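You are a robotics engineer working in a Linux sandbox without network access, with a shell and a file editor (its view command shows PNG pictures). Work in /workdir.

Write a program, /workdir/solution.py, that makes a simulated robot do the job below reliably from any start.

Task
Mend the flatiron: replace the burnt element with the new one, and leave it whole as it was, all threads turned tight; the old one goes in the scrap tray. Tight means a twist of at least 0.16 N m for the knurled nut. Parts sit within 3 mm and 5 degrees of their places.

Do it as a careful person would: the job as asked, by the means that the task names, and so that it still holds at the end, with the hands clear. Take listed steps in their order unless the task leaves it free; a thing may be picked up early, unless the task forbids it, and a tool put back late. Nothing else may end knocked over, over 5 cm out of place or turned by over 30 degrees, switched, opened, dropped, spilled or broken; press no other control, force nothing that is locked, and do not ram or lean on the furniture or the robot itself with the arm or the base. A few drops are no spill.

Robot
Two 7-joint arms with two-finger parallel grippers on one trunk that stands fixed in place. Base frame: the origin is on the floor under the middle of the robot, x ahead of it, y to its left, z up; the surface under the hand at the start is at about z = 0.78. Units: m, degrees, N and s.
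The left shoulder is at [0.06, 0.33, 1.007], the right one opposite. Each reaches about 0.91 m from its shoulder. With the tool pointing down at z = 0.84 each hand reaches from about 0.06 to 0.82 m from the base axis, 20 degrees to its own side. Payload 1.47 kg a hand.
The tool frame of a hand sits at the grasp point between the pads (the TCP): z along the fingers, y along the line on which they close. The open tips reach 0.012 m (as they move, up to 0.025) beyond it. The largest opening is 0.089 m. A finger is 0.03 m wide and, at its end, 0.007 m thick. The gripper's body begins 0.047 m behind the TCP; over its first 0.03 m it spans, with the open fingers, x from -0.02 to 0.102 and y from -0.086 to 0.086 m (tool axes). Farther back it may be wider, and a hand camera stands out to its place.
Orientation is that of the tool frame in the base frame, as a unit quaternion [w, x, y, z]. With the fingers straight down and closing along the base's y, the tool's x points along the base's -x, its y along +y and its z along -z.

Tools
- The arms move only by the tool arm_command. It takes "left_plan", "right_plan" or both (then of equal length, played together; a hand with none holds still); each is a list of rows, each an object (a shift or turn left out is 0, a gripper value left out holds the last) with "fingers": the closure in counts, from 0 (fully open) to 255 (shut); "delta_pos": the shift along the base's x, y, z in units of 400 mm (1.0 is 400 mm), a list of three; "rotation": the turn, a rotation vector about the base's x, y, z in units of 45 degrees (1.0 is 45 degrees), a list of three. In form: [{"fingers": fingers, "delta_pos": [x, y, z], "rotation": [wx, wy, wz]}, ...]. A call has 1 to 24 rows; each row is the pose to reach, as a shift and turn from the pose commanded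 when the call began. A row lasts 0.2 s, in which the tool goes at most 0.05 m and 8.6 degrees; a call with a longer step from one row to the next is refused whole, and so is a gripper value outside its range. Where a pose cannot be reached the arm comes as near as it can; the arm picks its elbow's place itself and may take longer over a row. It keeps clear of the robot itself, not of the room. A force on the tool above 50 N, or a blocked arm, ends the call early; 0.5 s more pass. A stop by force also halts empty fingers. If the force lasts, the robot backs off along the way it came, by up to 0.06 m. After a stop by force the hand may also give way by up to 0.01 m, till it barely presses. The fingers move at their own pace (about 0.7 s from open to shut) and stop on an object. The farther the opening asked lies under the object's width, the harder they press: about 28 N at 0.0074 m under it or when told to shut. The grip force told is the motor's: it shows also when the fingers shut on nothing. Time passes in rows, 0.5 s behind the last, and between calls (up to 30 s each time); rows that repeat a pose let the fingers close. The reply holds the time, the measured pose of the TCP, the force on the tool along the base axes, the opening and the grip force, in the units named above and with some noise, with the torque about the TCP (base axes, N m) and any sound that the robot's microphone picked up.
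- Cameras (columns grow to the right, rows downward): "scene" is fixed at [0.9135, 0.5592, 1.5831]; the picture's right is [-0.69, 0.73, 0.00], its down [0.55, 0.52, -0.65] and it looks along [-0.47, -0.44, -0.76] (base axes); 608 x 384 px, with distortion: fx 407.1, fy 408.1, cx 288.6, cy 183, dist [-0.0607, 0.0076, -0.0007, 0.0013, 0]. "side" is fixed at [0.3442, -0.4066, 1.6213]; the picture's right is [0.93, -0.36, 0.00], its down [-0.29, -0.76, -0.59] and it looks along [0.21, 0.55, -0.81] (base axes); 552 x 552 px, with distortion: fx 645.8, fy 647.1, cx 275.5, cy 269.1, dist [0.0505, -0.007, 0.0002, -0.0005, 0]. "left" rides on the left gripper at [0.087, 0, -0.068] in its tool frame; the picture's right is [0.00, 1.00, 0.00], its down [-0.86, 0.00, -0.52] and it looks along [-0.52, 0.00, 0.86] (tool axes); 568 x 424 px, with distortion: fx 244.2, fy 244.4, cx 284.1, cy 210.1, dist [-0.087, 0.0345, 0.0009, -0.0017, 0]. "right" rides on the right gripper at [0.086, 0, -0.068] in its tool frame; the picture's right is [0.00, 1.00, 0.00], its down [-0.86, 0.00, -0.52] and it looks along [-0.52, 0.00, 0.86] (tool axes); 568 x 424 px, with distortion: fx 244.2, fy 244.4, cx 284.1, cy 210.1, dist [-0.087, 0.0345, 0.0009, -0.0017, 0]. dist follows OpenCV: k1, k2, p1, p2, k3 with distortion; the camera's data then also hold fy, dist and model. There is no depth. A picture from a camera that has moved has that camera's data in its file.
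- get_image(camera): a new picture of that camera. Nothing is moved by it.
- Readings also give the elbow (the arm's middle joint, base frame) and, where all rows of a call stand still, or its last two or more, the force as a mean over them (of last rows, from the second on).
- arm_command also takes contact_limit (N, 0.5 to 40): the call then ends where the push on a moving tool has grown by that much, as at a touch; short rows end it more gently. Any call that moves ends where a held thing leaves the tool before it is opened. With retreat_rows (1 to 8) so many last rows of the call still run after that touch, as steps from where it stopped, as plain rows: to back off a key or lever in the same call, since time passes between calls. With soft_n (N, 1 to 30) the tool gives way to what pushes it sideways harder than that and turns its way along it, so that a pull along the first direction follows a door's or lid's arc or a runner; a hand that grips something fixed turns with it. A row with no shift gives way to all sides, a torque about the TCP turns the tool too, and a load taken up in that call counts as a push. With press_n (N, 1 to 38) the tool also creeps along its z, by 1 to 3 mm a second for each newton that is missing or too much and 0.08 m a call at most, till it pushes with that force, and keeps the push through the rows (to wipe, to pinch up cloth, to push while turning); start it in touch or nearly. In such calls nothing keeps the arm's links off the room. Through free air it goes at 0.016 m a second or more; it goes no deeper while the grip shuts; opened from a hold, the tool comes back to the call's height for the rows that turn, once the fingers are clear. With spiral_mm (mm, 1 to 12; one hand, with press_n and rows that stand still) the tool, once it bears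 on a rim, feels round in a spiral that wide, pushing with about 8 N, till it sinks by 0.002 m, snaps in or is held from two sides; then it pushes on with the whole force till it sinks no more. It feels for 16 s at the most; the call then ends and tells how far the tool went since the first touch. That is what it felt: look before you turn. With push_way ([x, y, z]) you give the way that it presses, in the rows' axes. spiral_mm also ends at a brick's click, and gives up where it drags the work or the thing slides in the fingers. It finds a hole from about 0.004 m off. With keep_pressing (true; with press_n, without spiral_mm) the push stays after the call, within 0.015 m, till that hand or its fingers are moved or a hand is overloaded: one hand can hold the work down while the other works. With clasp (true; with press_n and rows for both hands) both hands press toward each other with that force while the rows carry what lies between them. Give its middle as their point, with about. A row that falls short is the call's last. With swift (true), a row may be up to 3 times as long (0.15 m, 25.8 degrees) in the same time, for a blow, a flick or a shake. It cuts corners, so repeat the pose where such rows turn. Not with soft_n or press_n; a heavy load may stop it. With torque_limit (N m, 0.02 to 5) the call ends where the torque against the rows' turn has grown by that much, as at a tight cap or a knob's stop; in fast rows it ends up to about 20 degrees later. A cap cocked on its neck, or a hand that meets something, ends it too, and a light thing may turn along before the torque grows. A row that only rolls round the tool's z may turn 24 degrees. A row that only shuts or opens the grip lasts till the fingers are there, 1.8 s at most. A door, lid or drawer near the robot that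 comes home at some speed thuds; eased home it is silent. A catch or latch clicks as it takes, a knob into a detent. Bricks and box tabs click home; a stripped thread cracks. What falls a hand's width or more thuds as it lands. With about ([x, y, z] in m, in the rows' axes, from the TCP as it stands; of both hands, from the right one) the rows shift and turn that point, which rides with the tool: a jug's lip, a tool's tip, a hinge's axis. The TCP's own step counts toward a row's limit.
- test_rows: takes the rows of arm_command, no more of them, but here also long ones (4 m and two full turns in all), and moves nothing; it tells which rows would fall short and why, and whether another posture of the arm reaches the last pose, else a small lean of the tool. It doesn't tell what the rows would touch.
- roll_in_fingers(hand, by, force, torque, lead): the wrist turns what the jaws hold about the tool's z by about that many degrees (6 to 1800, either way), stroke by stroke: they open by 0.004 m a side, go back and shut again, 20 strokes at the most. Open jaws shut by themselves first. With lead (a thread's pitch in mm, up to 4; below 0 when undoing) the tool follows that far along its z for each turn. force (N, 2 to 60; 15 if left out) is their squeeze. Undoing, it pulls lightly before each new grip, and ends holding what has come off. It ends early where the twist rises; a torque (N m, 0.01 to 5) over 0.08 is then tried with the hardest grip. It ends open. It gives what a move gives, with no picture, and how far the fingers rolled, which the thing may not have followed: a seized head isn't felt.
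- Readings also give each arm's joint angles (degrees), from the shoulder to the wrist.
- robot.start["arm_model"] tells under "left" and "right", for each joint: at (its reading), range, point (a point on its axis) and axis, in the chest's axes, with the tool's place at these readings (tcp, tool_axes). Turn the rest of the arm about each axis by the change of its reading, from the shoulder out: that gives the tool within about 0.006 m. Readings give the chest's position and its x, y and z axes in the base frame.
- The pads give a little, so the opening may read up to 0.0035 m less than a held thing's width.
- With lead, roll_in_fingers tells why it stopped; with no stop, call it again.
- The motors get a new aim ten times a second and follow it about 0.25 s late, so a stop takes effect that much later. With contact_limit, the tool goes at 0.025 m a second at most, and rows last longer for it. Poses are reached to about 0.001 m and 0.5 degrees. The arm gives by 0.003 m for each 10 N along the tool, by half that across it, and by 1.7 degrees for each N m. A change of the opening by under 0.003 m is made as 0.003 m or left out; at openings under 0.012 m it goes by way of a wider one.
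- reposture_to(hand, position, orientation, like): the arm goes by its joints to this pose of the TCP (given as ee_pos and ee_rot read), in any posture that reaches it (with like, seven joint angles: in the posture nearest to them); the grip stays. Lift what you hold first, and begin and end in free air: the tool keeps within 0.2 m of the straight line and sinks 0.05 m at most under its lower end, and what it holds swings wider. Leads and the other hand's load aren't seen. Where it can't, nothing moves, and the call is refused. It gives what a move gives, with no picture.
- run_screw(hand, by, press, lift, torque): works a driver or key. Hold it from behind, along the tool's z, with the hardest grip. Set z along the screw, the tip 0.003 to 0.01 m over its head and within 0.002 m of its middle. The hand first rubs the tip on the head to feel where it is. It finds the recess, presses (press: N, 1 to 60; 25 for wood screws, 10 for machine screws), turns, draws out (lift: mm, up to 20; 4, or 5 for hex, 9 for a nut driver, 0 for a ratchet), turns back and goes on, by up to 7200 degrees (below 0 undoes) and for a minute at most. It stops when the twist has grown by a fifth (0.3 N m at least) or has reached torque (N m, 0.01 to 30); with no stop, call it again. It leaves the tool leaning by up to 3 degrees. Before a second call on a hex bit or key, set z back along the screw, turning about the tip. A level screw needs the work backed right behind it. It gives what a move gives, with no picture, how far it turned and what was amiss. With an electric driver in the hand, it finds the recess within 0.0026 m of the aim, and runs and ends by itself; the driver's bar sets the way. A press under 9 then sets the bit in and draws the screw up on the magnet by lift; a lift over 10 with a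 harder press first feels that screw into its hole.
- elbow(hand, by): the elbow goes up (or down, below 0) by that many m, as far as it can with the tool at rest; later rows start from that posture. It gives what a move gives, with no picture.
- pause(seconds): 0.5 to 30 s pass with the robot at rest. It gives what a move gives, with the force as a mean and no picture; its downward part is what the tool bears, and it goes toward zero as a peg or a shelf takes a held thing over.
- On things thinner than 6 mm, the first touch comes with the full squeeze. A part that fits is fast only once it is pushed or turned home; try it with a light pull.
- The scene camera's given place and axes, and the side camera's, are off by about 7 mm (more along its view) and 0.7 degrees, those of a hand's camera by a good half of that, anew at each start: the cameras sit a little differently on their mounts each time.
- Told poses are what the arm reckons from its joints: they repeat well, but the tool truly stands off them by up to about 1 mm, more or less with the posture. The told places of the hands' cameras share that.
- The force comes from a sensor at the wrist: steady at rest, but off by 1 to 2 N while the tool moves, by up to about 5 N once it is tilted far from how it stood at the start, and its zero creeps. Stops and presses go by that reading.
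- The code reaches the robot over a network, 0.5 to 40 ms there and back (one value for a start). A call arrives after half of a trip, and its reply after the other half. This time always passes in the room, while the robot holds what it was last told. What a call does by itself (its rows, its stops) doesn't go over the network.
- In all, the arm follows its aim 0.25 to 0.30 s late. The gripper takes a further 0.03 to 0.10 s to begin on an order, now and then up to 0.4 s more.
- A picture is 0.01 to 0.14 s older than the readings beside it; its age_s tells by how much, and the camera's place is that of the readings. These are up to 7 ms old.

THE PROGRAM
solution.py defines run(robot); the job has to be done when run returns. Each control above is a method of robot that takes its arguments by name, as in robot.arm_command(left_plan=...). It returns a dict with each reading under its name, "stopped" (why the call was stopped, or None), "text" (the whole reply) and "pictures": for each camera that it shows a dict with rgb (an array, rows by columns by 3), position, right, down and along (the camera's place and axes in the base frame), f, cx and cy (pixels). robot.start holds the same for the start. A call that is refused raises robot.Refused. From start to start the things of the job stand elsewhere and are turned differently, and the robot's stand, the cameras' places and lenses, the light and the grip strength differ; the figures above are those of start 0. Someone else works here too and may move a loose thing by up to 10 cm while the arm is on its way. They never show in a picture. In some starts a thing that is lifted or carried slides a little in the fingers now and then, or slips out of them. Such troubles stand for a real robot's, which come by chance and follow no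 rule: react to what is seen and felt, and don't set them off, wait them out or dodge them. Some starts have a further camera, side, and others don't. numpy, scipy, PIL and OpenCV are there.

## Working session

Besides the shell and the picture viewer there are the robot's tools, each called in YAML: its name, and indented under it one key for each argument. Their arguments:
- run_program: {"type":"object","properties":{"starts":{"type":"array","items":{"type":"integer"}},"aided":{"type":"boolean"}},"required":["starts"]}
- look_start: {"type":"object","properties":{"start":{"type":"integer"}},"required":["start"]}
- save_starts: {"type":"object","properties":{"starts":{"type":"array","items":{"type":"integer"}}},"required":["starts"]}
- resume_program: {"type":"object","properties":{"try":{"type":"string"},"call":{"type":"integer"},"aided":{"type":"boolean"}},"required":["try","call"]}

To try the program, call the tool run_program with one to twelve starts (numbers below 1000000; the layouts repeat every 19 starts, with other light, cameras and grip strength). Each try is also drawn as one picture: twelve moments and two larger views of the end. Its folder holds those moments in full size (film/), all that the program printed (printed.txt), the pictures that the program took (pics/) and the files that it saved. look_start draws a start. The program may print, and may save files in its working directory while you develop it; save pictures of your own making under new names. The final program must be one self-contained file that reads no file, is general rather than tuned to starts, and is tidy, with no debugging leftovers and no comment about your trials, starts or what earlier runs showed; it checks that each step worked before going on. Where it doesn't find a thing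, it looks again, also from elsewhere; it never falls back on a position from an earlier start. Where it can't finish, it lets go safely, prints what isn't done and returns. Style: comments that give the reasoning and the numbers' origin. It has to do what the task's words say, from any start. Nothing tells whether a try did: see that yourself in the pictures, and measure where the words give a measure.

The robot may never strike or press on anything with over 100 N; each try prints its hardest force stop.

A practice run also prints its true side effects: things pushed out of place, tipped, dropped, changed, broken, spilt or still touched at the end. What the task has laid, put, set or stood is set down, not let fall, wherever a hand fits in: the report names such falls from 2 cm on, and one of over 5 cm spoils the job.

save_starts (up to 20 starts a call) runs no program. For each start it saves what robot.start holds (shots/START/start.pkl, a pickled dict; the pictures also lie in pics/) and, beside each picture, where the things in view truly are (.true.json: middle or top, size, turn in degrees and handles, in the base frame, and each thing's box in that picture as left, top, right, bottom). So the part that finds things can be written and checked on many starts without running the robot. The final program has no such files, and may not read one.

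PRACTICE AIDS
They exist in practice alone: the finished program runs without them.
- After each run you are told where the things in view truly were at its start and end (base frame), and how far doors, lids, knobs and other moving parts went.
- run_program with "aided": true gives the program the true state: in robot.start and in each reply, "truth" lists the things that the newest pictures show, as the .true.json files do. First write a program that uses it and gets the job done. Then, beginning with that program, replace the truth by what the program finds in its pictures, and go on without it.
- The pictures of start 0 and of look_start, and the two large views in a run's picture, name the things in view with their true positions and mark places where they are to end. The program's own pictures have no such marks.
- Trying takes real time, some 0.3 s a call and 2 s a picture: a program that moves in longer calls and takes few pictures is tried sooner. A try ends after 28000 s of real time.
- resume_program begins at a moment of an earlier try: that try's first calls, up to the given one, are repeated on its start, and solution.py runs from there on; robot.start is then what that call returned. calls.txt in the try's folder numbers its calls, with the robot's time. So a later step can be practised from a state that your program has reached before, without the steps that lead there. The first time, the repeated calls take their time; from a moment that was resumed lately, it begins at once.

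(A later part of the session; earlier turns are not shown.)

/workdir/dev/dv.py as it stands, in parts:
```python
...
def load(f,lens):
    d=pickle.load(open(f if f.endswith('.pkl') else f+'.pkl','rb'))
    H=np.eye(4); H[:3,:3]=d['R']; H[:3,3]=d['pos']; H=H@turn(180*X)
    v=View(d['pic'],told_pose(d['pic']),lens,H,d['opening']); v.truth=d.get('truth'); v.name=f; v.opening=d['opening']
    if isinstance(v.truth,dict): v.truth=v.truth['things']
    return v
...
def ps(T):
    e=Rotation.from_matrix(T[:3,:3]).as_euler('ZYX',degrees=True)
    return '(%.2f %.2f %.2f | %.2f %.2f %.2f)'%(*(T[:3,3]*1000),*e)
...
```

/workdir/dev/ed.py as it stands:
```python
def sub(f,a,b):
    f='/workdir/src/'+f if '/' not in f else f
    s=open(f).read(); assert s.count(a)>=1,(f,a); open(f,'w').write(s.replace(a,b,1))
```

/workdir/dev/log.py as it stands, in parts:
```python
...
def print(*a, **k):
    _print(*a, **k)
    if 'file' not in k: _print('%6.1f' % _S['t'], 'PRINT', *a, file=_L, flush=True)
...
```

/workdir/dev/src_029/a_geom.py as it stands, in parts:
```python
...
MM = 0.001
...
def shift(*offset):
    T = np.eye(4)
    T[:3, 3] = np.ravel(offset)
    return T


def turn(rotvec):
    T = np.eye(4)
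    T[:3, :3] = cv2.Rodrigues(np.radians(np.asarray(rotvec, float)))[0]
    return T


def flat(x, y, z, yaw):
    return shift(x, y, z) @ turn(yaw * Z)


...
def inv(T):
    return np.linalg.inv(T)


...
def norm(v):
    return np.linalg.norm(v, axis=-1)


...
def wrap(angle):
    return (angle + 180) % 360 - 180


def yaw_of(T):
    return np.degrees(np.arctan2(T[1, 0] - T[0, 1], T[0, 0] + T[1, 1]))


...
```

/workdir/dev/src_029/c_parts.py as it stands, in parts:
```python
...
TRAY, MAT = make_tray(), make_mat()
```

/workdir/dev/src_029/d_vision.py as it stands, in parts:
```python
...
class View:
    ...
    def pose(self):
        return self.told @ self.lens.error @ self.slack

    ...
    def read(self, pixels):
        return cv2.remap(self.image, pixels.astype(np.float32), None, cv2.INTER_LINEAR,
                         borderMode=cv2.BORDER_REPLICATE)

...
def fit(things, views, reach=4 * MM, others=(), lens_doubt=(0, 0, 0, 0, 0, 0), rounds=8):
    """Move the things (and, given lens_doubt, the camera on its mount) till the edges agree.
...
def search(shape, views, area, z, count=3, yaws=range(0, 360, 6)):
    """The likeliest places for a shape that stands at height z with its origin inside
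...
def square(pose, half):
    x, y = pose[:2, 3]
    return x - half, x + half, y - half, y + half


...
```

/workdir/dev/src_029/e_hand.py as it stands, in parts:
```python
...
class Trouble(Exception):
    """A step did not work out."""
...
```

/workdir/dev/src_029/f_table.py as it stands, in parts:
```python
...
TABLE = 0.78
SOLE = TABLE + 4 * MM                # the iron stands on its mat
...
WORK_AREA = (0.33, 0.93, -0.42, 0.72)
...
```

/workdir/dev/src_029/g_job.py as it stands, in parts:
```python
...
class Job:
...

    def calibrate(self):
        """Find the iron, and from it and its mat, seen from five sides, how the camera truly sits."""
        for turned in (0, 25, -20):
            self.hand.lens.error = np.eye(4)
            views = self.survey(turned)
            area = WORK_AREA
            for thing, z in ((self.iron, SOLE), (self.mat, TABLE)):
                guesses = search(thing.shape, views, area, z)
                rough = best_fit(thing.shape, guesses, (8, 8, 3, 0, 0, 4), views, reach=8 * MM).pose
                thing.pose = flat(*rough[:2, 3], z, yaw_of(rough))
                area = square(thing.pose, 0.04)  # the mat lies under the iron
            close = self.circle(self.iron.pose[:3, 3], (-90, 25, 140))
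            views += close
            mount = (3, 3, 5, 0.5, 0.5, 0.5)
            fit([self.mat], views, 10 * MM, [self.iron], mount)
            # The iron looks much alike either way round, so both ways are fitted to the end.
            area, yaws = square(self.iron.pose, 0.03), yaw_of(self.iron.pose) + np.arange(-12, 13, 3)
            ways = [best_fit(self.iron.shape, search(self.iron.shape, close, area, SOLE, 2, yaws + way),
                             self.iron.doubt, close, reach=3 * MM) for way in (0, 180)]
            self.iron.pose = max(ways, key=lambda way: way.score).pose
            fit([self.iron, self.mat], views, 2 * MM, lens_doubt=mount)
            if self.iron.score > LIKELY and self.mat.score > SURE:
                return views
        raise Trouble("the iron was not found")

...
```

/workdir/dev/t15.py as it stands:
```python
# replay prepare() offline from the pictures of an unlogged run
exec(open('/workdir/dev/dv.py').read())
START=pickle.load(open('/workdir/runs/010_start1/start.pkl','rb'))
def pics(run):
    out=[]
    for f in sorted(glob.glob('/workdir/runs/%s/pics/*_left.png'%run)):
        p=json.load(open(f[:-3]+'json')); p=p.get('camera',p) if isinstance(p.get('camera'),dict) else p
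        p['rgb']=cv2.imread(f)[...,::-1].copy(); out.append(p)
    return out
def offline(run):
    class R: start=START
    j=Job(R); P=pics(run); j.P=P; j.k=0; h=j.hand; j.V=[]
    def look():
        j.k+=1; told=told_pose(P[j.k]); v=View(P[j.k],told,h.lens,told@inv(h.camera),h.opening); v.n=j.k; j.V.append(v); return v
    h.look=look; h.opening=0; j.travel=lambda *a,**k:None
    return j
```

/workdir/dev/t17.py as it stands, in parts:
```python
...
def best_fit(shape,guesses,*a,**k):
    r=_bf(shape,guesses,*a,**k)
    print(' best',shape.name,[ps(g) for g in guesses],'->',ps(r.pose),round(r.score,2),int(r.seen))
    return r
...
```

```bash
cd /workdir && cat > dev/t19.py <<'E'
# convergence of the mount fit under large mount errors
exec(open('/workdir/dev/t15.py').read())
cal=pickle.load(open(sys.argv[1],'rb')); rng=np.random.default_rng(int(sys.argv[2])); K=float(sys.argv[3])
mount=(3,3,5,.5,.5,.5)
res={}
for run,(E,I,M,k) in cal.items():
    j=offline(run); h=j.hand; j.k=k-5
    s=rng.normal(size=6)*np.array([2.6,2.6,4.5,.3,.3,.3])*K; E2=shift(s[:3]*MM)@turn(s[3:])
    V=[h.look() for _ in range(5)]
    for v in V: v.told=v.told@E@inv(E2)
    views,close=V[:2],V[2:]
    area=WORK_AREA
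    for thing,z in ((j.iron,SOLE),(j.mat,TABLE)):
        rough=best_fit(thing.shape,search(thing.shape,views,area,z),(8,8,3,0,0,4),views,reach=8*MM).pose
        thing.pose=flat(*rough[:2,3],z,yaw_of(rough)); area=square(thing.pose,.04)
    M0=j.mat.pose; line='%s %s rough %.0f %.0f |'%(run,ps(E2),norm((j.iron.pose-I)[:2,3])/MM,norm((M0-M)[:2,3])/MM)
    def A(): fit([j.mat],V,10*MM,[j.iron],mount)
    def B():
        for _ in range(3): fit([j.mat],V,10*MM,[j.iron],mount)
    def C():
        j.mat.pose=search(MAT,close,square(M0,.03),TABLE,1,yaw_of(M0)+np.arange(-4,5,2))[0]
        for _ in range(3): fit([j.mat],V,10*MM,[j.iron],mount)
    def D():
        out=[]
        for e in np.r_[np.zeros((1,3)),np.diag([6,6,10]),-np.diag([6,6,10])]:
            h.lens.error=shift(e*MM); j.mat.pose=M0
            for _ in range(2): fit([j.mat],V,10*MM,[j.iron],mount)
            out.append((j.mat.score,h.lens.error,j.mat.pose))
        j.mat.score,h.lens.error,j.mat.pose=max(out,key=lambda o:o[0])
    def F():
        j.mat.doubt=(10,10,.2,0,0,3)
        fit([j.mat],V,12*MM,[j.iron],mount,rounds=24)
        j.mat.doubt=(5,5,.2,0,0,3)
    for f in (A,B,C,D,F):
        h.lens.error=np.eye(4); j.mat.pose=M0; t=time.time(); f()
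        line+=' %s %.2f %4.1f'%(f.__name__,j.mat.score,norm((h.lens.error-E2)[:3,3])/MM)
    print(line,flush=True)
E
export OMP_NUM_THREADS=1 OPENBLAS_NUM_THREADS=1
time (python3 dev/t19.py dev/cal_a.pkl 1 2 > dev/o_a.txt & python3 dev/t19.py dev/cal_b.pkl 2 2 > dev/o_b.txt; wait); cat dev/o_a.txt dev/o_b.txt | cut -c5- | sed 's/start//'
```

```text
2000 (1.80 4.27 2.97 | 0.26 0.55 -0.78) rough 12 12 | A 0.85  0.8 B 0.85  0.8 C 0.85  0.8 D 0.85  0.9 F 0.85  0.8
2001 (-2.79 3.02 3.28 | 0.33 0.02 0.18) rough 4 3 | A 0.81  0.6 B 0.81  0.9 C 0.81  0.9 D 0.81  0.9 F 0.81  0.6
2002 (-3.83 -0.85 -4.34 | -0.18 0.02 0.36) rough 6 7 | A 0.83  0.8 B 0.83  0.6 C 0.83  0.6 D 0.83  0.6 F 0.83  0.8
2003 (-4.07 -1.34 0.07 | 0.60 0.78 -0.16) rough 2 3 | A 0.91  0.8 B 0.91  0.7 C 0.91  0.7 D 0.91  0.9 F 0.91  0.8
2004 (-14.10 -9.82 -1.57 | 0.13 0.13 -0.25) rough 15 15 | A 0.50 12.1 B 0.50 11.0 C 0.30 13.1 D 0.53  9.5 F 0.50 12.2
2005 (11.01 -5.78 -3.40 | 0.40 0.38 1.23) rough 22 21 | A 0.47 14.7 B 0.51 11.8 C 0.31 13.2 D 0.51 12.2 F 0.51 12.0
2006 (-2.67 -8.57 1.51 | -0.41 -0.74 0.07) rough 11 11 | A 0.52  4.6 B 0.85  1.0 C 0.85  0.9 D 0.85  0.9 F 0.84  1.7
2007 (-0.37 -4.91 -0.88 | -0.30 0.02 0.06) rough 5 6 | A 0.88  0.8 B 0.88  0.5 C 0.88  0.5 D 0.88  0.4 F 0.88  0.8
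2008 (3.09 4.63 2.89 | -0.30 0.44 -0.49) rough 12 11 | A 0.82  0.8 B 0.83  0.9 C 0.83  0.8 D 0.83  0.9 F 0.83  0.7
2009 (4.57 -5.57 8.23 | -0.19 -0.75 -0.01) rough 1 3 | A 0.85  1.1 B 0.85  0.5 C 0.85  0.5 D 0.85  0.4 F 0.85  1.1
2010 (0.28 1.42 -8.84 | -0.28 0.12 -0.66) rough 3 2 | A 0.80  0.4 B 0.80  0.1 C 0.80  0.1 D 0.80  0.4 F 0.80  0.4
2011 (1.22 3.95 -14.84 | -0.18 0.74 0.15) rough 7 8 | A 0.88  1.0 B 0.88  0.7 C 0.88  0.7 D 0.88  0.8 F 0.88  1.0
1000 (-4.22 3.91 2.28 | -0.89 -0.20 0.54) rough 6 7 | A 0.88  0.9 B 0.88  0.6 C 0.88  0.6 D 0.88  0.5 F 0.88  0.9
1001 (-0.57 -2.32 6.98 | -0.72 -0.98 0.12) rough 7 6 | A 0.88  0.3 B 0.89  0.9 C 0.89  0.9 D 0.89  0.8 F 0.89  0.3
1002 (4.60 3.53 -5.76 | 0.28 0.27 0.00) rough 6 7 | A 0.86  0.4 B 0.86  0.5 C 0.86  0.5 D 0.86  0.5 F 0.86  0.4
1003 (4.56 1.33 -0.85 | -1.35 0.63 -0.16) rough 14 11 | A 0.87  0.3 B 0.88  0.8 C 0.88  0.8 D 0.88  0.8 F 0.88  0.2
1004 (-0.72 0.17 -12.83 | 0.52 -0.39 0.20) rough 9 9 | A 0.89  0.4 B 0.89  0.4 C 0.89  0.4 D 0.89  0.4 F 0.89  0.4
1005 (-0.65 3.48 10.97 | -0.91 -0.52 0.23) rough 7 4 | A 0.88  0.2 B 0.89  0.8 C 0.89  0.8 D 0.89  0.6 F 0.88  0.2
1006 (9.12 -0.58 -6.20 | 0.51 -0.12 0.09) rough 8 9 | A 0.55  4.8 B 0.90  0.1 C 0.90  0.1 D 0.90  0.3 F 0.90  0.6
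1007 (0.18 0.07 -6.43 | 0.40 -0.62 0.28) rough 7 7 | A 0.87  0.3 B 0.87  0.4 C 0.87  0.4 D 0.87  0.4 F 0.87  0.3
1008 (7.92 -7.93 -22.20 | -0.60 1.53 0.36) rough 29 25 | A 0.44 14.7 B 0.45 14.9 C 0.20 19.9 D 0.46 10.1 F 0.45 15.1
1009 (-6.50 3.06 -7.57 | 0.32 -0.21 -0.30) rough 10 21 | A 0.34  4.6 B 0.89  0.6 C 0.89  0.6 D 0.89  0.4 F 0.89  0.9
1010 (-2.11 1.44 -1.59 | -0.57 -0.19 -0.51) rough 5 4 | A 0.91  0.7 B 0.91  0.7 C 0.91  0.7 D 0.91  0.6 F 0.91  0.7
1011 (0.03 -5.84 -9.84 | -0.03 -0.03 0.87) rough 15 16 | A 0.42  8.3 B 0.87  1.7 C 0.87  0.9 D 0.88  0.6 F 0.88  0.8
3008 (0.98 -2.72 -3.72 | 0.67 1.09 -1.46) rough 8 14 | A 0.58  6.8 B 0.91  0.6 C 0.91  0.5 D 0.91  0.6 F 0.90  1.3
3009 (-1.69 4.02 2.53 | -0.19 0.59 -0.33) rough 9 8 | A 0.82  0.3 B 0.82  0.3 C 0.82  0.3 D 0.82  0.3 F 0.82  0.3
3010 (-1.71 -4.12 4.09 | -0.36 0.33 -0.06) rough 2 2 | A 0.89  1.2 B 0.89  0.9 C 0.89  0.9 D 0.89  0.8 F 0.89  1.2
3011 (0.66 -4.64 7.57 | 0.25 0.20 0.11) rough 2 3 | A 0.90  0.9 B 0.90  1.0 C 0.90  1.0 D 0.90  1.0 F 0.90  0.9
3012 (-5.26 4.07 18.51 | -0.89 -1.05 -0.97) rough 22 24 | A 0.43 12.1 B 0.43 13.2 C 0.19  9.6 D 0.43 12.4 F 0.42 11.8
3013 (4.38 0.67 9.71 | 0.17 0.13 0.43) rough 7 7 | A 0.85  0.6 B 0.85  0.5 C 0.85  0.5 D 0.85  0.5 F 0.85  0.6
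3014 (-0.88 4.52 -10.17 | 1.08 0.15 -0.25) rough 2 3 | A 0.89  0.3 B 0.89  0.4 C 0.89  0.4 D 0.89  0.2 F 0.89  0.3
3015 (-3.98 -5.61 -5.07 | 0.79 -0.15 0.58) rough 14 15 | A 0.50  7.7 B 0.88  1.1 C 0.88  1.0 D 0.88  1.1 F 0.88  1.3
3016 (-9.74 5.87 9.31 | 0.73 0.10 -0.85) rough 17 17 | A 0.46 13.5 B 0.66  4.9 C 0.46  9.6 D 0.82  0.4 F 0.82  0.7
3017 (0.46 5.20 21.37 | -0.46 -0.17 0.17) rough 15 14 | A 0.46 13.7 B 0.88  0.3 C 0.88  0.4 D 0.88  0.4 F 0.88  0.5
3018 (3.37 -1.02 -1.61 | -0.64 0.39 -0.07) rough 6 6 | A 0.87  1.2 B 0.87  1.2 C 0.87  1.2 D 0.87  1.2 F 0.87  1.2
3025 (-7.96 -12.66 10.79 | -0.01 0.91 0.04) rough 29 21 | A 0.31 19.4 B 0.35 21.4 C 0.77  1.8 D 0.35 22.2 F 0.34 20.8
1027 (-3.86 2.49 -0.69 | 1.06 -0.52 -0.76) rough 12 10 | A 0.89  0.9 B 0.89  0.7 C 0.89  0.7 D 0.89  0.3 F 0.89  0.9
1028 (1.84 2.17 -2.49 | -0.06 0.53 -0.41) rough 8 9 | A 0.91  0.4 B 0.91  0.4 C 0.91  0.4 D 0.91  0.4 F 0.91  0.4
1032 (-3.95 -0.70 -8.15 | -0.50 0.68 0.11) rough 2 6 | A 0.81  1.0 B 0.81  0.9 C 0.81  0.9 D 0.81  1.0 F 0.81  1.0
1035 (7.43 -3.47 1.38 | 0.03 -0.13 -0.50) rough 7 6 | A 0.88  0.9 B 0.88  0.4 C 0.88  0.4 D 0.88  0.3 F 0.88  0.9
3000 (-2.26 -3.66 -6.10 | -0.15 -0.94 -0.49) rough 10 10 | A 0.86  1.9 B 0.86  1.7 C 0.86  1.7 D 0.86  1.6 F 0.86  1.9
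3001 (2.09 4.72 5.82 | -0.27 0.19 1.47) rough 4 5 | A 0.91  1.2 B 0.91  0.3 C 0.91  0.3 D 0.91  0.1 F 0.91  1.2
3002 (9.73 -5.45 8.72 | -1.18 0.21 -0.58) rough 12 11 | A 0.82  1.6 B 0.83  0.7 C 0.83  0.7 D 0.83  0.7 F 0.82  1.6
3003 (4.68 -0.82 -8.71 | 0.03 0.46 1.01) rough 13 15 | A 0.54  5.5 B 0.88  0.6 C 0.88  0.6 D 0.52  5.0 F 0.88  0.2
3004 (-3.88 -0.23 -1.48 | -0.40 0.48 0.43) rough 3 5 | A 0.83  0.9 B 0.83  0.9 C 0.83  0.9 D 0.83  0.8 F 0.83  0.9
3005 (-2.86 -2.77 -12.14 | 0.41 -0.05 -0.36) rough 8 8 | A 0.87  1.3 B 0.87  0.9 C 0.87  0.9 D 0.87  0.9 F 0.87  1.3
3006 (6.87 -4.20 4.96 | -0.03 1.25 -0.27) rough 17 18 | A 0.42  8.4 B 0.86  0.6 C 0.86  0.5 D 0.86  0.7 F 0.86  1.0
3007 (2.61 -4.87 -7.30 | 0.21 -0.23 0.12) rough 9 10 | A 0.88  0.7 B 0.89  0.9 C 0.89  0.9 D 0.89  0.6 F 0.88  0.7
real	6m1.385s
user	11m14.850s
sys	0m20.022s
```

```bash
cd /workdir && grep -n "left the tool" runs/029_start2003/calls.txt | cut -c1-200; sed -n 1,3p runs/029_start2003/calls.txt | cut -c1-200; ls runs/029_start2003/pics/*.png | tail -62 | xargs -n1 basename | tr '\n' ' '
```

```text
1 3.0 s arm_command
2 4.5 s arm_command
3 11.1 s reposture_to
352_left.png 357_left.png 364_left.png 368_left.png 377_left.png 379_left.png 384_left.png 392_left.png 399_left.png 405_left.png 438_left.png 443_left.png 454_left.png 458_left.png 461_left.png 465_left.png 479_left.png 482_left.png 485_left.png 489_left.png 503_left.png 506_left.png 509_left.png 512_left.png 515_left.png 520_left.png 530_left.png 533_left.png 536_left.png 539_left.png 542_left.png 547_left.png 558_left.png 561_left.png 564_left.png 567_left.png 570_left.png 575_left.png 588_left.png 591_left.png 594_left.png 597_left.png 600_left.png 605_left.png 618_left.png 621_left.png 624_left.png 627_left.png 630_left.png 635_left.png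 648_left.png 651_left.png 654_left.png 657_left.png 660_left.png 665_left.png 678_left.png 681_left.png 684_left.png 687_left.png 690_left.png 695_left.png 
```

```bash
cd /workdir && python3 - <<'E'
s=open('dev/t19.py').read()
s=s.replace("    for f in (A,B,C,D,F):","""    def G(vs=close):
        yaws=yaw_of(M0)+np.arange(-4,5,2); rows=[];pl=[]
        for v in vs:
            g=search(MAT,[v],square(M0,.04),TABLE,2,yaws)
            pl.append(best_fit(MAT,g,(8,8,8,0,0,3),[v],[j.iron],8*MM).pose[:3,3]-TABLE*Z)
            rows.append(np.c_[np.eye(3)[:,:2],-v.told[:3,:3]])
        x,y,*e=np.linalg.lstsq(np.vstack(rows),np.hstack(pl),rcond=None)[0]
        h.lens.error=shift(np.array(e)); j.mat.pose=flat(x,y,TABLE,yaw_of(M0))
        global line; line+=' [%4.1f]'%(norm((h.lens.error-E2)[:3,3])/MM)
        fit([j.mat],V,10*MM,[j.iron],mount,rounds=16)
    def H(): G(V)
    for f in (G,H):""")
open('dev/t20.py','w').write(s)
E
export OMP_NUM_THREADS=1 OPENBLAS_NUM_THREADS=1
time (python3 dev/t20.py dev/cal_a.pkl 1 2 > dev/o_a.txt & python3 dev/t20.py dev/cal_b.pkl 2 2 > dev/o_b.txt; wait); cat dev/o_a.txt dev/o_b.txt | cut -c5- | sed 's/start//; s/(.*)//'
```

```text
2000  rough 12 12 | [ 5.3] G 0.85  1.9 [ 5.9] H 0.85  2.0
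2001  rough 4 3 | [ 0.9] G 0.81  0.7 [ 1.7] H 0.81  0.6
2002  rough 6 7 | [ 1.9] G 0.83  0.6 [ 2.3] H 0.83  0.6
2003  rough 2 3 | [ 4.9] G 0.91  0.8 [ 5.1] H 0.91  0.8
2004  rough 15 15 | [ 1.8] G 0.83  1.1 [ 1.9] H 0.83  1.1
2005  rough 22 21 | [ 7.4] G 0.86  1.0 [ 9.4] H 0.86  1.2
2006  rough 11 11 | [ 4.7] G 0.83  1.4 [ 4.9] H 0.83  1.4
2007  rough 5 6 | [ 0.4] G 0.88  0.3 [ 0.6] H 0.88  0.3
2008  rough 12 11 | [ 3.3] G 0.82  1.3 [ 4.0] H 0.82  1.4
2009  rough 1 3 | [ 4.4] G 0.85  0.6 [ 4.7] H 0.85  0.6
2010  rough 3 2 | [ 3.7] G 0.80  1.1 [ 4.6] H 0.80  1.2
2011  rough 7 8 | [ 3.8] G 0.88  1.1 [ 4.2] H 0.88  1.1
1000  rough 6 7 | [ 3.8] G 0.88  0.7 [ 3.6] H 0.88  0.6
1001  rough 7 6 | [ 6.1] G 0.87  1.2 [ 6.6] H 0.87  1.1
1002  rough 6 7 | [ 1.8] G 0.86  0.7 [ 2.1] H 0.86  0.7
1003  rough 14 11 | [ 1.7] G 0.88  0.9 [ 3.9] H 0.88  1.1
1004  rough 9 9 | [ 1.7] G 0.89  0.3 [ 2.0] H 0.89  0.3
1005  rough 7 4 | [ 4.2] G 0.88  0.4 [ 4.0] H 0.88  0.3
1006  rough 8 9 | [ 0.6] G 0.90  0.2 [ 0.8] H 0.90  0.2
1007  rough 7 7 | [ 3.1] G 0.87  0.5 [ 3.5] H 0.87  0.5
1008  rough 29 25 | [ 7.5] G 0.84  1.6 [ 9.4] H 0.84  1.7
1009  rough 10 21 | [ 1.6] G 0.89  0.4 [ 1.9] H 0.89  0.4
1010  rough 5 4 | [ 3.3] G 0.91  0.8 [ 3.7] H 0.91  0.9
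1011  rough 15 16 | [ 4.6] G 0.88  0.6 [ 5.4] H 0.87  0.7
3008  rough 8 14 | [10.5] G 0.90  2.1 [11.3] H 0.90  2.2
3009  rough 9 8 | [ 3.3] G 0.82  0.9 [ 4.1] H 0.82  1.0
3010  rough 2 2 | [ 1.3] G 0.89  0.8 [ 1.8] H 0.89  0.8
3011  rough 2 3 | [ 1.7] G 0.90  1.1 [ 1.9] H 0.90  1.1
3012  rough 22 24 | [ 8.7] G 0.85  1.8 [10.3] H 0.85  1.9
3013  rough 7 7 | [ 2.3] G 0.85  0.4 [ 2.9] H 0.84  0.4
3014  rough 2 3 | [ 2.7] G 0.89  0.8 [ 2.2] H 0.89  0.7
3015  rough 14 15 | [ 3.0] G 0.88  0.5 [ 4.3] H 0.88  0.5
3016  rough 17 17 | [ 5.1] G 0.82  1.8 [ 5.2] H 0.82  1.9
3017  rough 15 14 | [ 1.8] G 0.88  0.1 [ 2.0] H 0.88  0.1
3018  rough 6 6 | [ 0.8] G 0.87  1.0 [ 1.5] H 0.87  1.0
3025  rough 29 21 | [ 4.7] G 0.77  1.1 [ 9.1] H 0.77  1.3
1027  rough 12 10 | [ 4.1] G 0.89  1.2 [ 4.7] H 0.89  1.2
1028  rough 8 9 | [ 3.6] G 0.91  0.9 [ 4.3] H 0.91  0.9
1032  rough 2 6 | [ 3.0] G 0.81  0.9 [ 4.2] H 0.81  0.9
1035  rough 7 6 | [ 3.0] G 0.88  0.9 [ 3.2] H 0.88  0.9
3000  rough 10 10 | [ 6.6] G 0.85  1.8 [ 7.1] H 0.86  1.8
3001  rough 4 5 | [ 8.2] G 0.91  1.5 [ 9.4] H 0.91  1.6
3002  rough 12 11 | [ 3.5] G 0.83  1.3 [ 4.1] H 0.83  1.4
3003  rough 13 15 | [ 6.1] G 0.88  0.8 [ 7.2] H 0.88  0.9
3004  rough 3 5 | [ 2.9] G 0.83  0.6 [ 4.1] H 0.83  0.6
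3005  rough 8 8 | [ 2.0] G 0.87  1.1 [ 1.9] H 0.87  1.1
3006  rough 17 18 | [ 6.6] G 0.86  1.2 [ 7.6] H 0.86  1.2
3007  rough 9 10 | [ 1.0] G 0.89  0.6 [ 1.5] H 0.89  0.6
real	6m40.375s
user	12m38.340s
sys	0m24.549s
```

```bash
cd /workdir && sed -n 425,470p runs/029_start2003/calls.txt | tr '\n' ';' | cut -c1-1500; python3 -c "
import cv2,numpy as np
ims=[cv2.imread('runs/029_start2003/pics/%03d_left.png'%n) for n in (438,443,454,458,461,465,479,482,485)]
cv2.imwrite('dev/tmp_2003.png',np.vstack([np.hstack(ims[i:i+3]) for i in (0,3,6)]))
"
```

```text
425 826.0 s arm_command;426 827.5 s arm_command;427 829.1 s arm_command;428 830.0 s arm_command;429 831.5 s arm_command;430 832.4 s arm_command;431 837.1 s reposture_to;432 838.1 s pause;433 838.1 s get_image;434 841.2 s reposture_to;435 842.2 s pause;436 842.2 s get_image;437 845.3 s reposture_to;438 846.3 s pause;439 846.3 s get_image;440 858.2 s reposture_to;441 859.4 s arm_command;442 860.4 s pause;443 860.4 s get_image;444 862.0 s arm_command;445 863.4 s reposture_to;446 864.5 s arm_command;447 869.8 s arm_command;448 871.6 s arm_command;449 873.1 s arm_command;450 874.6 s arm_command;451 875.6 s arm_command;452 876.9 s arm_command;453 878.0 s arm_command;454 880.4 s reposture_to;455 881.4 s pause;456 881.4 s get_image;457 884.5 s reposture_to;458 885.5 s pause;459 885.5 s get_image;460 888.6 s reposture_to;461 889.6 s pause;462 889.6 s get_image;463 891.5 s reposture_to;464 892.5 s pause;465 892.5 s get_image;466 899.3 s reposture_to;467 900.4 s pause;468 900.4 s get_image;469 931.3 s reposture_to;470 932.5 s arm_command;
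```

View /workdir/dev/tmp_2003.png

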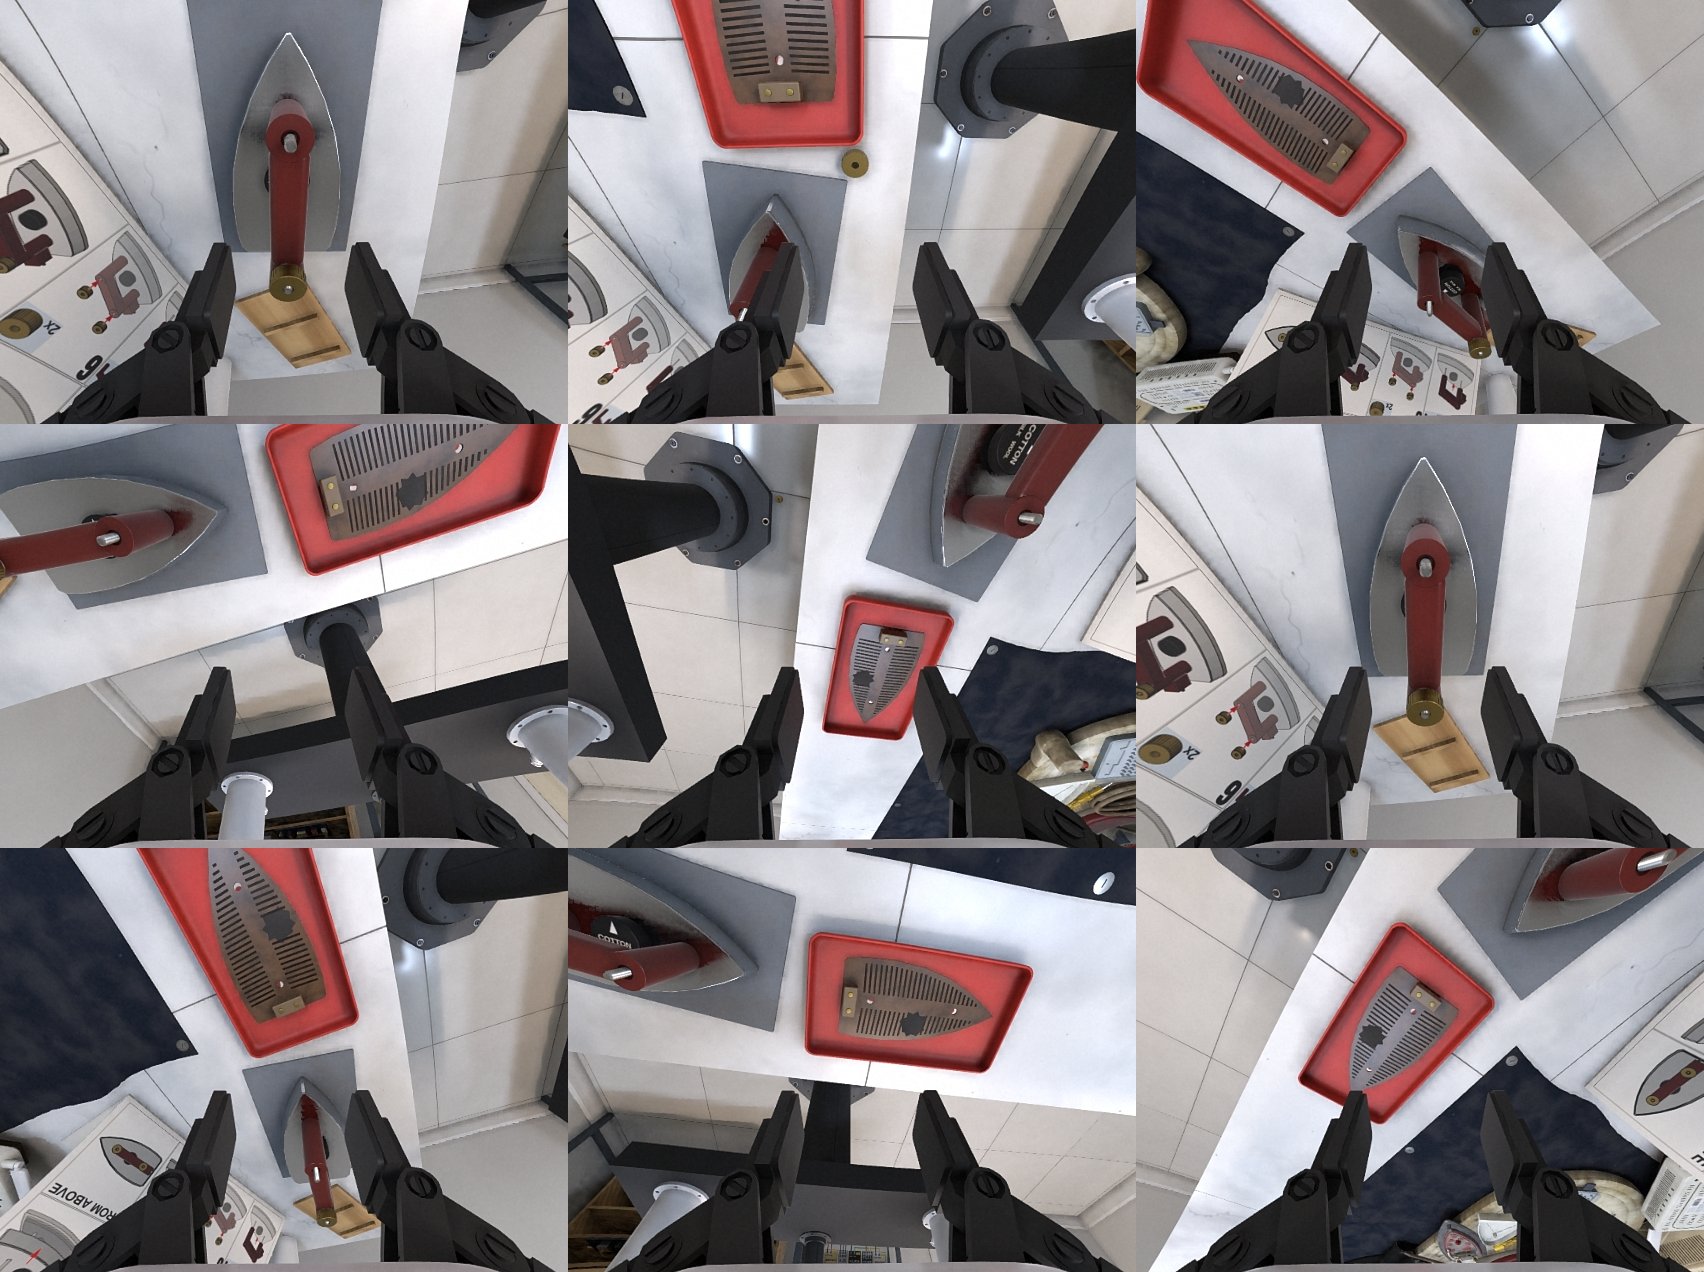

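```bash
cd /workdir && cat src/f_table.py; cat dev/t16.py
```

```text
# ---------------------------------------------------------------- room on the table

TABLE = 0.78
SOLE = TABLE + 4 * MM                # the iron stands on its mat
STUD_TIP = 118 * MM                  # above the sole's underside, as the seats are
CARRY = SOLE + STUD_TIP + 20 * MM    # parts travel with their undersides this high
WORK_AREA = (0.33, 0.93, -0.42, 0.72)
DEPTH = 0.28  # the strip behind the front edge that the job's things use; clutter stands beyond


def lattice(x0, x1, y0, y1, z):
    xs, ys = (np.linspace(a, b, int((b - a) / 14) + 2) for a, b in ((x0, x1), (y0, y1)))
    return np.stack(np.meshgrid(xs, ys, [z]), -1).reshape(-1, 3) * MM


# The hand's underside, half open: finger tips, knuckles, body, camera; and the wrist, for a lean.
UNDERSIDE = np.r_[lattice(-13, 13, -38, 38, -23), lattice(-22, 22, -60, 60, 8), lattice(-22, 22, -80, 80, 40),
                  lattice(30, 105, -40, 40, 45), lattice(115, 115, -40, 40, 75),
                  np.concatenate([level(disc(0, 0, 46, 12), z) for z in range(77, 260, 35)]) * MM]


class Table:
    """Where the table is bare, as a grid seen from above."""
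    CELL = 2.5 * MM

    def __init__(self, views, mat, tray, element):
        self.xs, self.ys = (WORK_AREA[k] + self.CELL * np.arange(
            2 * int((WORK_AREA[k + 1] - WORK_AREA[k]) / self.CELL / 2)) for k in (0, 2))
        layers = [(image / view.white, weight) for view in views
                  for image, weight in [view.from_above(self.xs, self.ys, TABLE)]]
        # Tall things hide the table from some sides, so one clear sight of it is enough.
        # The median takes out the seams and veins of the top.
        self.bare = np.any([(likeness(cv2.medianBlur(image, 5), (0.95, 0.95, 0.95)) > 0.55) & (weight > 1.5)
                            for image, weight in layers], axis=0)
        greys = np.array([np.where(weight > 0, image.mean(-1), np.nan) for image, weight in layers])
        mat_front = carry(mat.pose, mat.shape.corners)[:, 0].min()
        middle = np.abs(self.ys - mat.pose[1, 3] - 0.1) < 0.3
        self.front = self.rim(greys[:, :, middle], self.xs, self.xs < mat_front + 0.02, 1)
        strip = (self.xs > self.front) & (self.xs < self.front + DEPTH)
        self.left = self.rim(greys[:, strip].transpose(0, 2, 1), self.ys, self.ys > element.pose[1, 3] + 0.03, -1)
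        self.back = self.front + DEPTH
        self.bare |= self.heights([mat, tray], 5 * MM) > TABLE  # these are kept track of, wherever they go
        self.bare[self.xs > self.back] = False
        self.bare |= (self.xs < self.front + 0.01)[:, None] | (self.ys > self.left - 0.01)  # the open air

    @staticmethod
    def rim(greys, positions, allowed, inward):
        """The straight line across the first axis where the views agree that the bright top ends."""
        steps = inward * np.log((greys[:, 4:] + 0.05) / (greys[:, :-4] + 0.05))
        seen = np.isfinite(steps)
        strength = np.clip(np.nan_to_num(steps), -0.15, 0.15).sum((0, 2)) / (seen.sum((0, 2)) + 100)
        return positions[2:-2][np.argmax(np.where(allowed[2:-2], cv2.blur(strength, (1, 3)).ravel(), -1))]

    def cells(self, points):
        index = np.round((points[..., :2] - [self.xs[0], self.ys[0]]) / self.CELL).astype(int)
        return np.clip(index, 0, np.array(self.bare.shape) - 1)

    def at(self, grid, points):
        index = self.cells(points)
        return grid[index[..., 0], index[..., 1]]

    def heights(self, things, margin=0.0):
        """The tops of these things on the table, spread sideways by the margin."""
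        grid = np.full(self.bare.shape, TABLE)
        hulls = [carry(thing.pose, points) for thing in things for points in thing.shape.hulls]
        for points in sorted(hulls, key=lambda p: p[:, 2].max()):
            outline = cv2.convexHull(self.cells(points)[:, ::-1].astype(np.int32))
            cv2.fillConvexPoly(grid, outline, float(points[:, 2].max()))
        width = 2 * round(margin / self.CELL) + 1
        return cv2.dilate(grid, cv2.getStructuringElement(cv2.MORPH_ELLIPSE, (width, width)))

    def hindrances(self, things):
        """Heights that the hand had better stay above: these things with a margin, and whatever
        else covers the table, taken to be as high as the element's rest."""
        covered = cv2.dilate(np.uint8(~self.bare), np.ones((5, 5)))
        return np.maximum(self.heights(things, 8 * MM), TABLE + 16 * MM * covered)

    def clears(self, hand_poses, heights):
        """Whether the hand stays above these heights, for each of its poses."""
        points = np.einsum("...ij,nj->...ni", hand_poses[..., :3, :3], UNDERSIDE) + hand_poses[..., None, :3, 3]
        return (points[..., 2] > self.at(heights, points)).all(axis=-1)

    def spots(self, part, hand, things, home, gap, overhang, stretch):
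        """Poses on the bare table for a part, handiest first: `gap` from all things, at most
        `overhang` over the edge, with room for the hand, and in reach at carrying height
        (with `stretch`, just above the table)."""
        free = self.bare & (self.heights(things) <= TABLE)
        room = cv2.distanceTransform(free.astype(np.uint8), cv2.DIST_L2, 3) * self.CELL
        corners = part.shape.corners[:, :2]
        outline = corners[ConvexHull(corners).vertices]
        rim = np.concatenate([np.linspace(a, b, int(norm(b - a) / 0.012) + 1, endpoint=False)
                              for a, b in zip(outline, np.roll(outline, -1, axis=0))])
        footprint = level(np.r_[rim, rim * 0.5], 0)
        places = np.stack(np.meshgrid(self.xs[::3], self.ys[::3], [TABLE]), -1).reshape(-1, 3)
        places = places[(self.at(room, places) > gap) & (places[:, 0] > self.front + 0.025)
                        & (places[:, 1] < self.left - 0.025)]
        heights, hindrances, poses, costs = self.heights(things, 8 * MM), self.hindrances(things), [], []
        heights[self.xs > self.back + 0.03] = np.inf
        inset = 0.09 if part.shape in (NUT, HANDLE) else 0.02  # what can roll or topple keeps off the edge
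        for yaw in range(0, 360, 10):
            points = places[:, None] + carry(turn(yaw * Z), footprint)
            space = self.at(room, points).min(axis=1)
            over = np.maximum(self.front - points[..., 0].min(1), points[..., 1].max(1) - self.left)
            good = np.flatnonzero((space >= gap) & (over <= overhang))
            T = np.tile(turn(yaw * Z), (len(good), 1, 1))
            T[:, :3, 3] = places[good]
            usable = np.ones(len(T), bool)
            for grip in np.unique([part.grip, part.usual, *part.leans], axis=0):  # to lay it and to take it
                usable &= hand.reaches(shift(0, 0, 0.04 if stretch else CARRY - TABLE) @ T @ grip)
                usable &= ~hand.strained(T @ grip)
                usable[usable] = self.clears(T[usable] @ grip, heights)
            poses.append(T[usable])
            costs.append((norm(places[good] - home[:3, 3]) + 0.0005 * abs(wrap(yaw - yaw_of(home)))
                          - 4 * np.minimum(space[good], 0.02) + 4 * np.maximum(over[good], -inset))[usable]
                         + 0.2 * ~self.clears(T[usable] @ part.usual, hindrances))
        return np.concatenate(poses)[np.argsort(np.concatenate(costs))]

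    def plan(self, parts, hand, things, home, needed):
        """A spot for each part, such that the hand also keeps room at the `needed` poses."""
        for gap, overhang, stretch in ((14, -10, 0), (10, 0, 0), (8, 15, 0), (8, 15, 1), (6, 30, 1), (3, 40, 1)):
            for skip in (0, 0.15, 0.4, 0.7, 0.95):  # if the first part's spot blocks the rest, vary it
                placed, reserved = [], list(needed)
                for part in parts:
                    steady = part.shape in (HOOD, PLATE)  # these are broad enough to overhang
                    options = self.spots(part, hand, [*things, *placed], home, gap * MM,
                                         (overhang if steady else -8) * MM, stretch)
                    options = options[0 if placed else int(skip * len(options)):]
                    for pose in options[::len(options) // 150 + 1]:
                        thing = Thing(part.shape, pose)
                        if self.clears(np.array(reserved), self.heights([thing], 8 * MM)).all():
                            placed.append(thing)
                            reserved.append(pose @ part.grip)
                            break
                    else:
                        break
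                if len(placed) == len(parts):
                    return [thing.pose for thing in placed]
                if not placed:
                    break
        raise Trouble("there is no room on the table for the parts")

# plans for logged runs, drawn
exec(open('/workdir/dev/t14.py').read().split("if __name__")[0])
ims=[]
for run in sys.argv[1:]:
    class R: start=pickle.load(open('/workdir/runs/010_start1/start.pkl','rb'))
    L=open('/workdir/runs/%s/log.txt'%run).read(); n=int(re.findall(r'look (\d+)',L[:L.index('PLAN')])[-1]); k=int(re.findall(r'look (\d+)',L[:L.index('RELEASE')])[-1])
    j=Job(R); V=[lv(run,i) for i in range(1,k+1)]; last=lv(run,n+1)
    for v in V: v.lens.error=last.lens.error
    T=[u for v in V for u in v.truth]
    for t,nm in((j.mat,'mat'),(j.tray,'scrap tray')):
        u=[u for u in T if nm in u['name'] and 'centre' in u][0]; t.pose=flat(*u['centre'][:2],TABLE,u['yaw'])
    j.new.pose=[t.pose for t in last.aside if t.shape is NEW][0]; j.table=tb=Table(V,j.mat,j.tray,j.new); j.iron.pose=last.d['iron']
    args=[]; sp=tb.spots; tb.spots=lambda *a:(args.append(a[4:]),sp(*a))[1]; c=time.process_time(); j.plan()
    things=[j.mat,j.iron,j.tray,j.new]; H=tb.hindrances(things); P=j.nuts+j.covers
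    print(run,'L%d'%(int(run.split('start')[1])%19),'pass',np.round(np.array(args[-1])*1000),'cpu %.0f'%(time.process_time()-c),'clear',[int(tb.clears(p.spot@p.usual,H)) for p in P],flush=True)
    im=np.dstack([tb.bare*np.uint8(200)]*3); im[tb.heights(things)>TABLE]=(200,100,0); im[tb.heights([Thing(p.shape,p.spot) for p in P])>TABLE]=(0,0,255)
    for p in P:
        for c in tb.cells(carry(p.spot@p.usual,UNDERSIDE[UNDERSIDE[:,2]<0])): im[c[0],c[1]]=(0,160,0)
    ims.append(im[:220])
while len(ims)%4: ims.append(ims[0]*0)
cv2.imwrite('/workdir/v/a.png',np.vstack([np.hstack(ims[i:i+4]) for i in range(0,len(ims),4)]))
```

```bash
cd /workdir && cat dev/ed.py && python3 - <<'E'
exec(open('dev/ed.py').read())
sub('src/g_job.py','''    def calibrate(self):
''','''    def guess_mount(self, views):
        """A first guess at the camera's offset on its mount, which may be more than a fit can reach.
        Each view alone shows the mat displaced by that offset, and the offset turns with the hand."""
        area, yaw = square(self.mat.pose, 0.04), yaw_of(self.mat.pose)
        places = [best_fit(MAT, search(MAT, [view], area, TABLE, 2, yaw + np.arange(-4, 5, 2)), (8, 8, 8, 0, 0, 3),
                           [view], [self.iron], 8 * MM).pose[:3, 3] - TABLE * Z for view in views]
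        rows = np.vstack([np.c_[X, Y, -view.told[:3, :3]] for view in views])
        x, y, *offset = np.linalg.lstsq(rows, np.hstack(places), rcond=None)[0]
        self.hand.lens.error, self.mat.pose = shift(offset), flat(x, y, TABLE, yaw)

    def calibrate(self):
''')
sub('src/g_job.py','''            fit([self.mat], views, 10 * MM, [self.iron], mount)
''','''            self.guess_mount(close)
            for _ in range(2):  # each fit holds to where it began, so a second one forgets the guess
                fit([self.mat], views, 10 * MM, [self.iron], mount, rounds=12)
''')
sub('src/g_job.py','square(self.iron.pose, 0.03), yaw_of(self.iron.pose) + np.arange(-12','square(self.iron.pose, 0.04), yaw_of(self.iron.pose) + np.arange(-12')
E
cat > dev/t21.py <<'E'
# whole calibrate, first five views of stored runs, optional mount error; compare with old result and with a converged one
exec(open('/workdir/dev/t15.py').read())
cal=pickle.load(open(sys.argv[1],'rb')); rng=np.random.default_rng(int(sys.argv[2])); K=float(sys.argv[3])
for run,(E,I,M,k) in cal.items():
    j=offline(run); h=j.hand; j.k=k-5; E2=E
    if K:
        s=rng.normal(size=6)*np.array([2.6,2.6,4.5,.3,.3,.3])*K; E2=shift(s[:3]*MM)@turn(s[3:])
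    l0=h.look
    def look():
        if j.k>=k: raise Trouble('second attempt')
        v=l0(); v.told=v.told@E@inv(E2); return v
    h.look=look
    try: V=j.calibrate()
    except Trouble as e: print(run,ps(E2),'FAIL',j.iron.score,j.mat.score,flush=True); continue
    E3,I3,sc=h.lens.error,j.iron.pose,(j.iron.score,j.mat.score)
    for _ in range(3): fit([j.iron,j.mat],V,2*MM,lens_doubt=(3,3,5,.5,.5,.5))
    d=lambda a,b:norm((a-b)[:3,3])/MM
    print(run[4:],'%.2f %.2f'%sc,'lens: new-old %.2f new-conv %.2f old-conv %.2f'%(d(E3,E2),d(E3,h.lens.error),d(E2,h.lens.error)),'iron %.2f %.2f'%(d(I3,I),wrap(yaw_of(I3)-yaw_of(I))),flush=True)
E
export OMP_NUM_THREADS=1 OPENBLAS_NUM_THREADS=1
time (python3 dev/t21.py dev/cal_a.pkl 1 0 > dev/o_a.txt & python3 dev/t21.py dev/cal_a.pkl 1 2 > dev/o_b.txt; wait); cat dev/o_a.txt; echo; cat dev/o_b.txt
```

```text
def sub(f,a,b):
    f='/workdir/src/'+f if '/' not in f else f
    s=open(f).read(); assert s.count(a)>=1,(f,a); open(f,'w').write(s.replace(a,b,1))
start2000 0.51 0.86 lens: new-old 0.03 new-conv 0.05 old-conv 0.02 iron 0.01 0.00
start2001 0.49 0.83 lens: new-old 0.02 new-conv 0.08 old-conv 0.09 iron 0.02 0.01
start2002 0.48 0.84 lens: new-old 0.03 new-conv 0.02 old-conv 0.02 iron 0.02 0.00
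start2003 0.66 0.91 lens: new-old 0.06 new-conv 0.06 old-conv 0.03 iron 0.03 0.00
start2004 0.46 0.84 lens: new-old 0.04 new-conv 0.03 old-conv 0.07 iron 0.04 -0.00
start2005 0.51 0.87 lens: new-old 0.41 new-conv 0.11 old-conv 0.52 iron 0.20 0.02
start2006 0.51 0.87 lens: new-old 0.17 new-conv 0.05 old-conv 0.13 iron 0.12 0.01
start2007 0.59 0.88 lens: new-old 0.04 new-conv 0.03 old-conv 0.02 iron 0.03 0.00
start2008 0.49 0.84 lens: new-old 0.08 new-conv 0.13 old-conv 0.06 iron 0.09 0.04
start2009 0.49 0.85 lens: new-old 0.09 new-conv 0.08 old-conv 0.18 iron 0.04 -0.01
start2010 0.45 0.82 lens: new-old 0.05 new-conv 0.16 old-conv 0.21 iron 0.02 0.03
start2011 0.53 0.90 lens: new-old 0.02 new-conv 0.15 old-conv 0.14 iron 0.02 0.01
start1000 0.57 0.88 lens: new-old 0.05 new-conv 0.20 old-conv 0.21 iron 0.03 -0.01
start1001 0.60 0.89 lens: new-old 0.05 new-conv 0.34 old-conv 0.31 iron 0.03 0.00
start1002 0.51 0.86 lens: new-old 0.09 new-conv 0.11 old-conv 0.06 iron 0.04 0.02
start1003 0.60 0.90 lens: new-old 0.07 new-conv 0.06 old-conv 0.06 iron 0.07 0.00
start1004 0.56 0.91 lens: new-old 0.04 new-conv 0.17 old-conv 0.20 iron 0.04 -0.00
start1005 0.59 0.89 lens: new-old 0.03 new-conv 0.03 old-conv 0.05 iron 0.04 -0.02
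start1006 0.63 0.91 lens: new-old 0.05 new-conv 0.04 old-conv 0.08 iron 0.03 -0.00
start1007 0.53 0.88 lens: new-old 0.02 new-conv 0.10 old-conv 0.11 iron 0.02 -0.01
start1008 0.54 0.87 lens: new-old 0.03 new-conv 0.04 old-conv 0.04 iron 0.02 -0.00
start1009 0.60 0.89 lens: new-old 0.01 new-conv 0.05 old-conv 0.05 iron 0.01 0.00
start1010 0.65 0.91 lens: new-old 0.03 new-conv 0.05 old-conv 0.04 iron 0.02 -0.00
start1011 0.62 0.91 lens: new-old 0.01 new-conv 0.06 old-conv 0.06 iron 0.03 0.00

start2000 0.51 0.86 lens: new-old 0.04 new-conv 0.05 old-conv 0.03 iron 0.04 -0.01
start2001 0.49 0.83 lens: new-old 0.03 new-conv 0.06 old-conv 0.09 iron 0.02 -0.01
start2002 0.48 0.84 lens: new-old 0.07 new-conv 0.03 old-conv 0.05 iron 0.07 0.00
start2003 0.66 0.92 lens: new-old 0.07 new-conv 0.05 old-conv 0.04 iron 0.05 0.01
start2004 0.46 0.84 lens: new-old 0.09 new-conv 0.03 old-conv 0.07 iron 0.06 -0.01
start2005 0.51 0.87 lens: new-old 0.43 new-conv 0.11 old-conv 0.53 iron 0.22 0.02
start2006 0.51 0.87 lens: new-old 0.07 new-conv 0.03 old-conv 0.08 iron 0.03 0.01
start2007 0.59 0.88 lens: new-old 0.02 new-conv 0.02 old-conv 0.01 iron 0.02 0.00
start2008 0.49 0.84 lens: new-old 0.07 new-conv 0.09 old-conv 0.07 iron 0.08 0.00
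start2009 0.49 0.85 lens: new-old 0.10 new-conv 0.07 old-conv 0.18 iron 0.03 -0.01
start2010 0.45 0.82 lens: new-old 0.03 new-conv 0.18 old-conv 0.20 iron 0.01 0.03
start2011 0.53 0.90 lens: new-old 0.02 new-conv 0.15 old-conv 0.14 iron 0.01 0.00
start1000 0.57 0.89 lens: new-old 0.13 new-conv 0.11 old-conv 0.23 iron 0.09 -0.00
start1001 0.60 0.89 lens: new-old 0.06 new-conv 0.31 old-conv 0.31 iron 0.03 -0.01
start1002 0.51 0.86 lens: new-old 0.04 new-conv 0.08 old-conv 0.06 iron 0.02 0.01
start1003 0.60 0.90 lens: new-old 0.09 new-conv 0.06 old-conv 0.07 iron 0.08 0.00
start1004 0.56 0.91 lens: new-old 0.05 new-conv 0.15 old-conv 0.20 iron 0.02 0.00
start1005 0.59 0.89 lens: new-old 0.04 new-conv 0.05 old-conv 0.05 iron 0.04 -0.02
start1006 0.63 0.91 lens: new-old 0.08 new-conv 0.01 old-conv 0.09 iron 0.07 -0.01
start1007 0.53 0.88 lens: new-old 0.04 new-conv 0.12 old-conv 0.11 iron 0.02 -0.00
start1008 0.54 0.87 lens: new-old 0.14 new-conv 0.12 old-conv 0.06 iron 0.09 -0.02
start1009 0.60 0.89 lens: new-old 0.03 new-conv 0.03 old-conv 0.05 iron 0.03 -0.00
start1010 0.65 0.91 lens: new-old 0.05 new-conv 0.05 old-conv 0.06 iron 0.04 0.00
start1011 0.62 0.91 lens: new-old 0.01 new-conv 0.06 old-conv 0.06 iron 0.02 -0.00
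real	7m58.949s
user	14m41.205s
sys	0m17.566s
```

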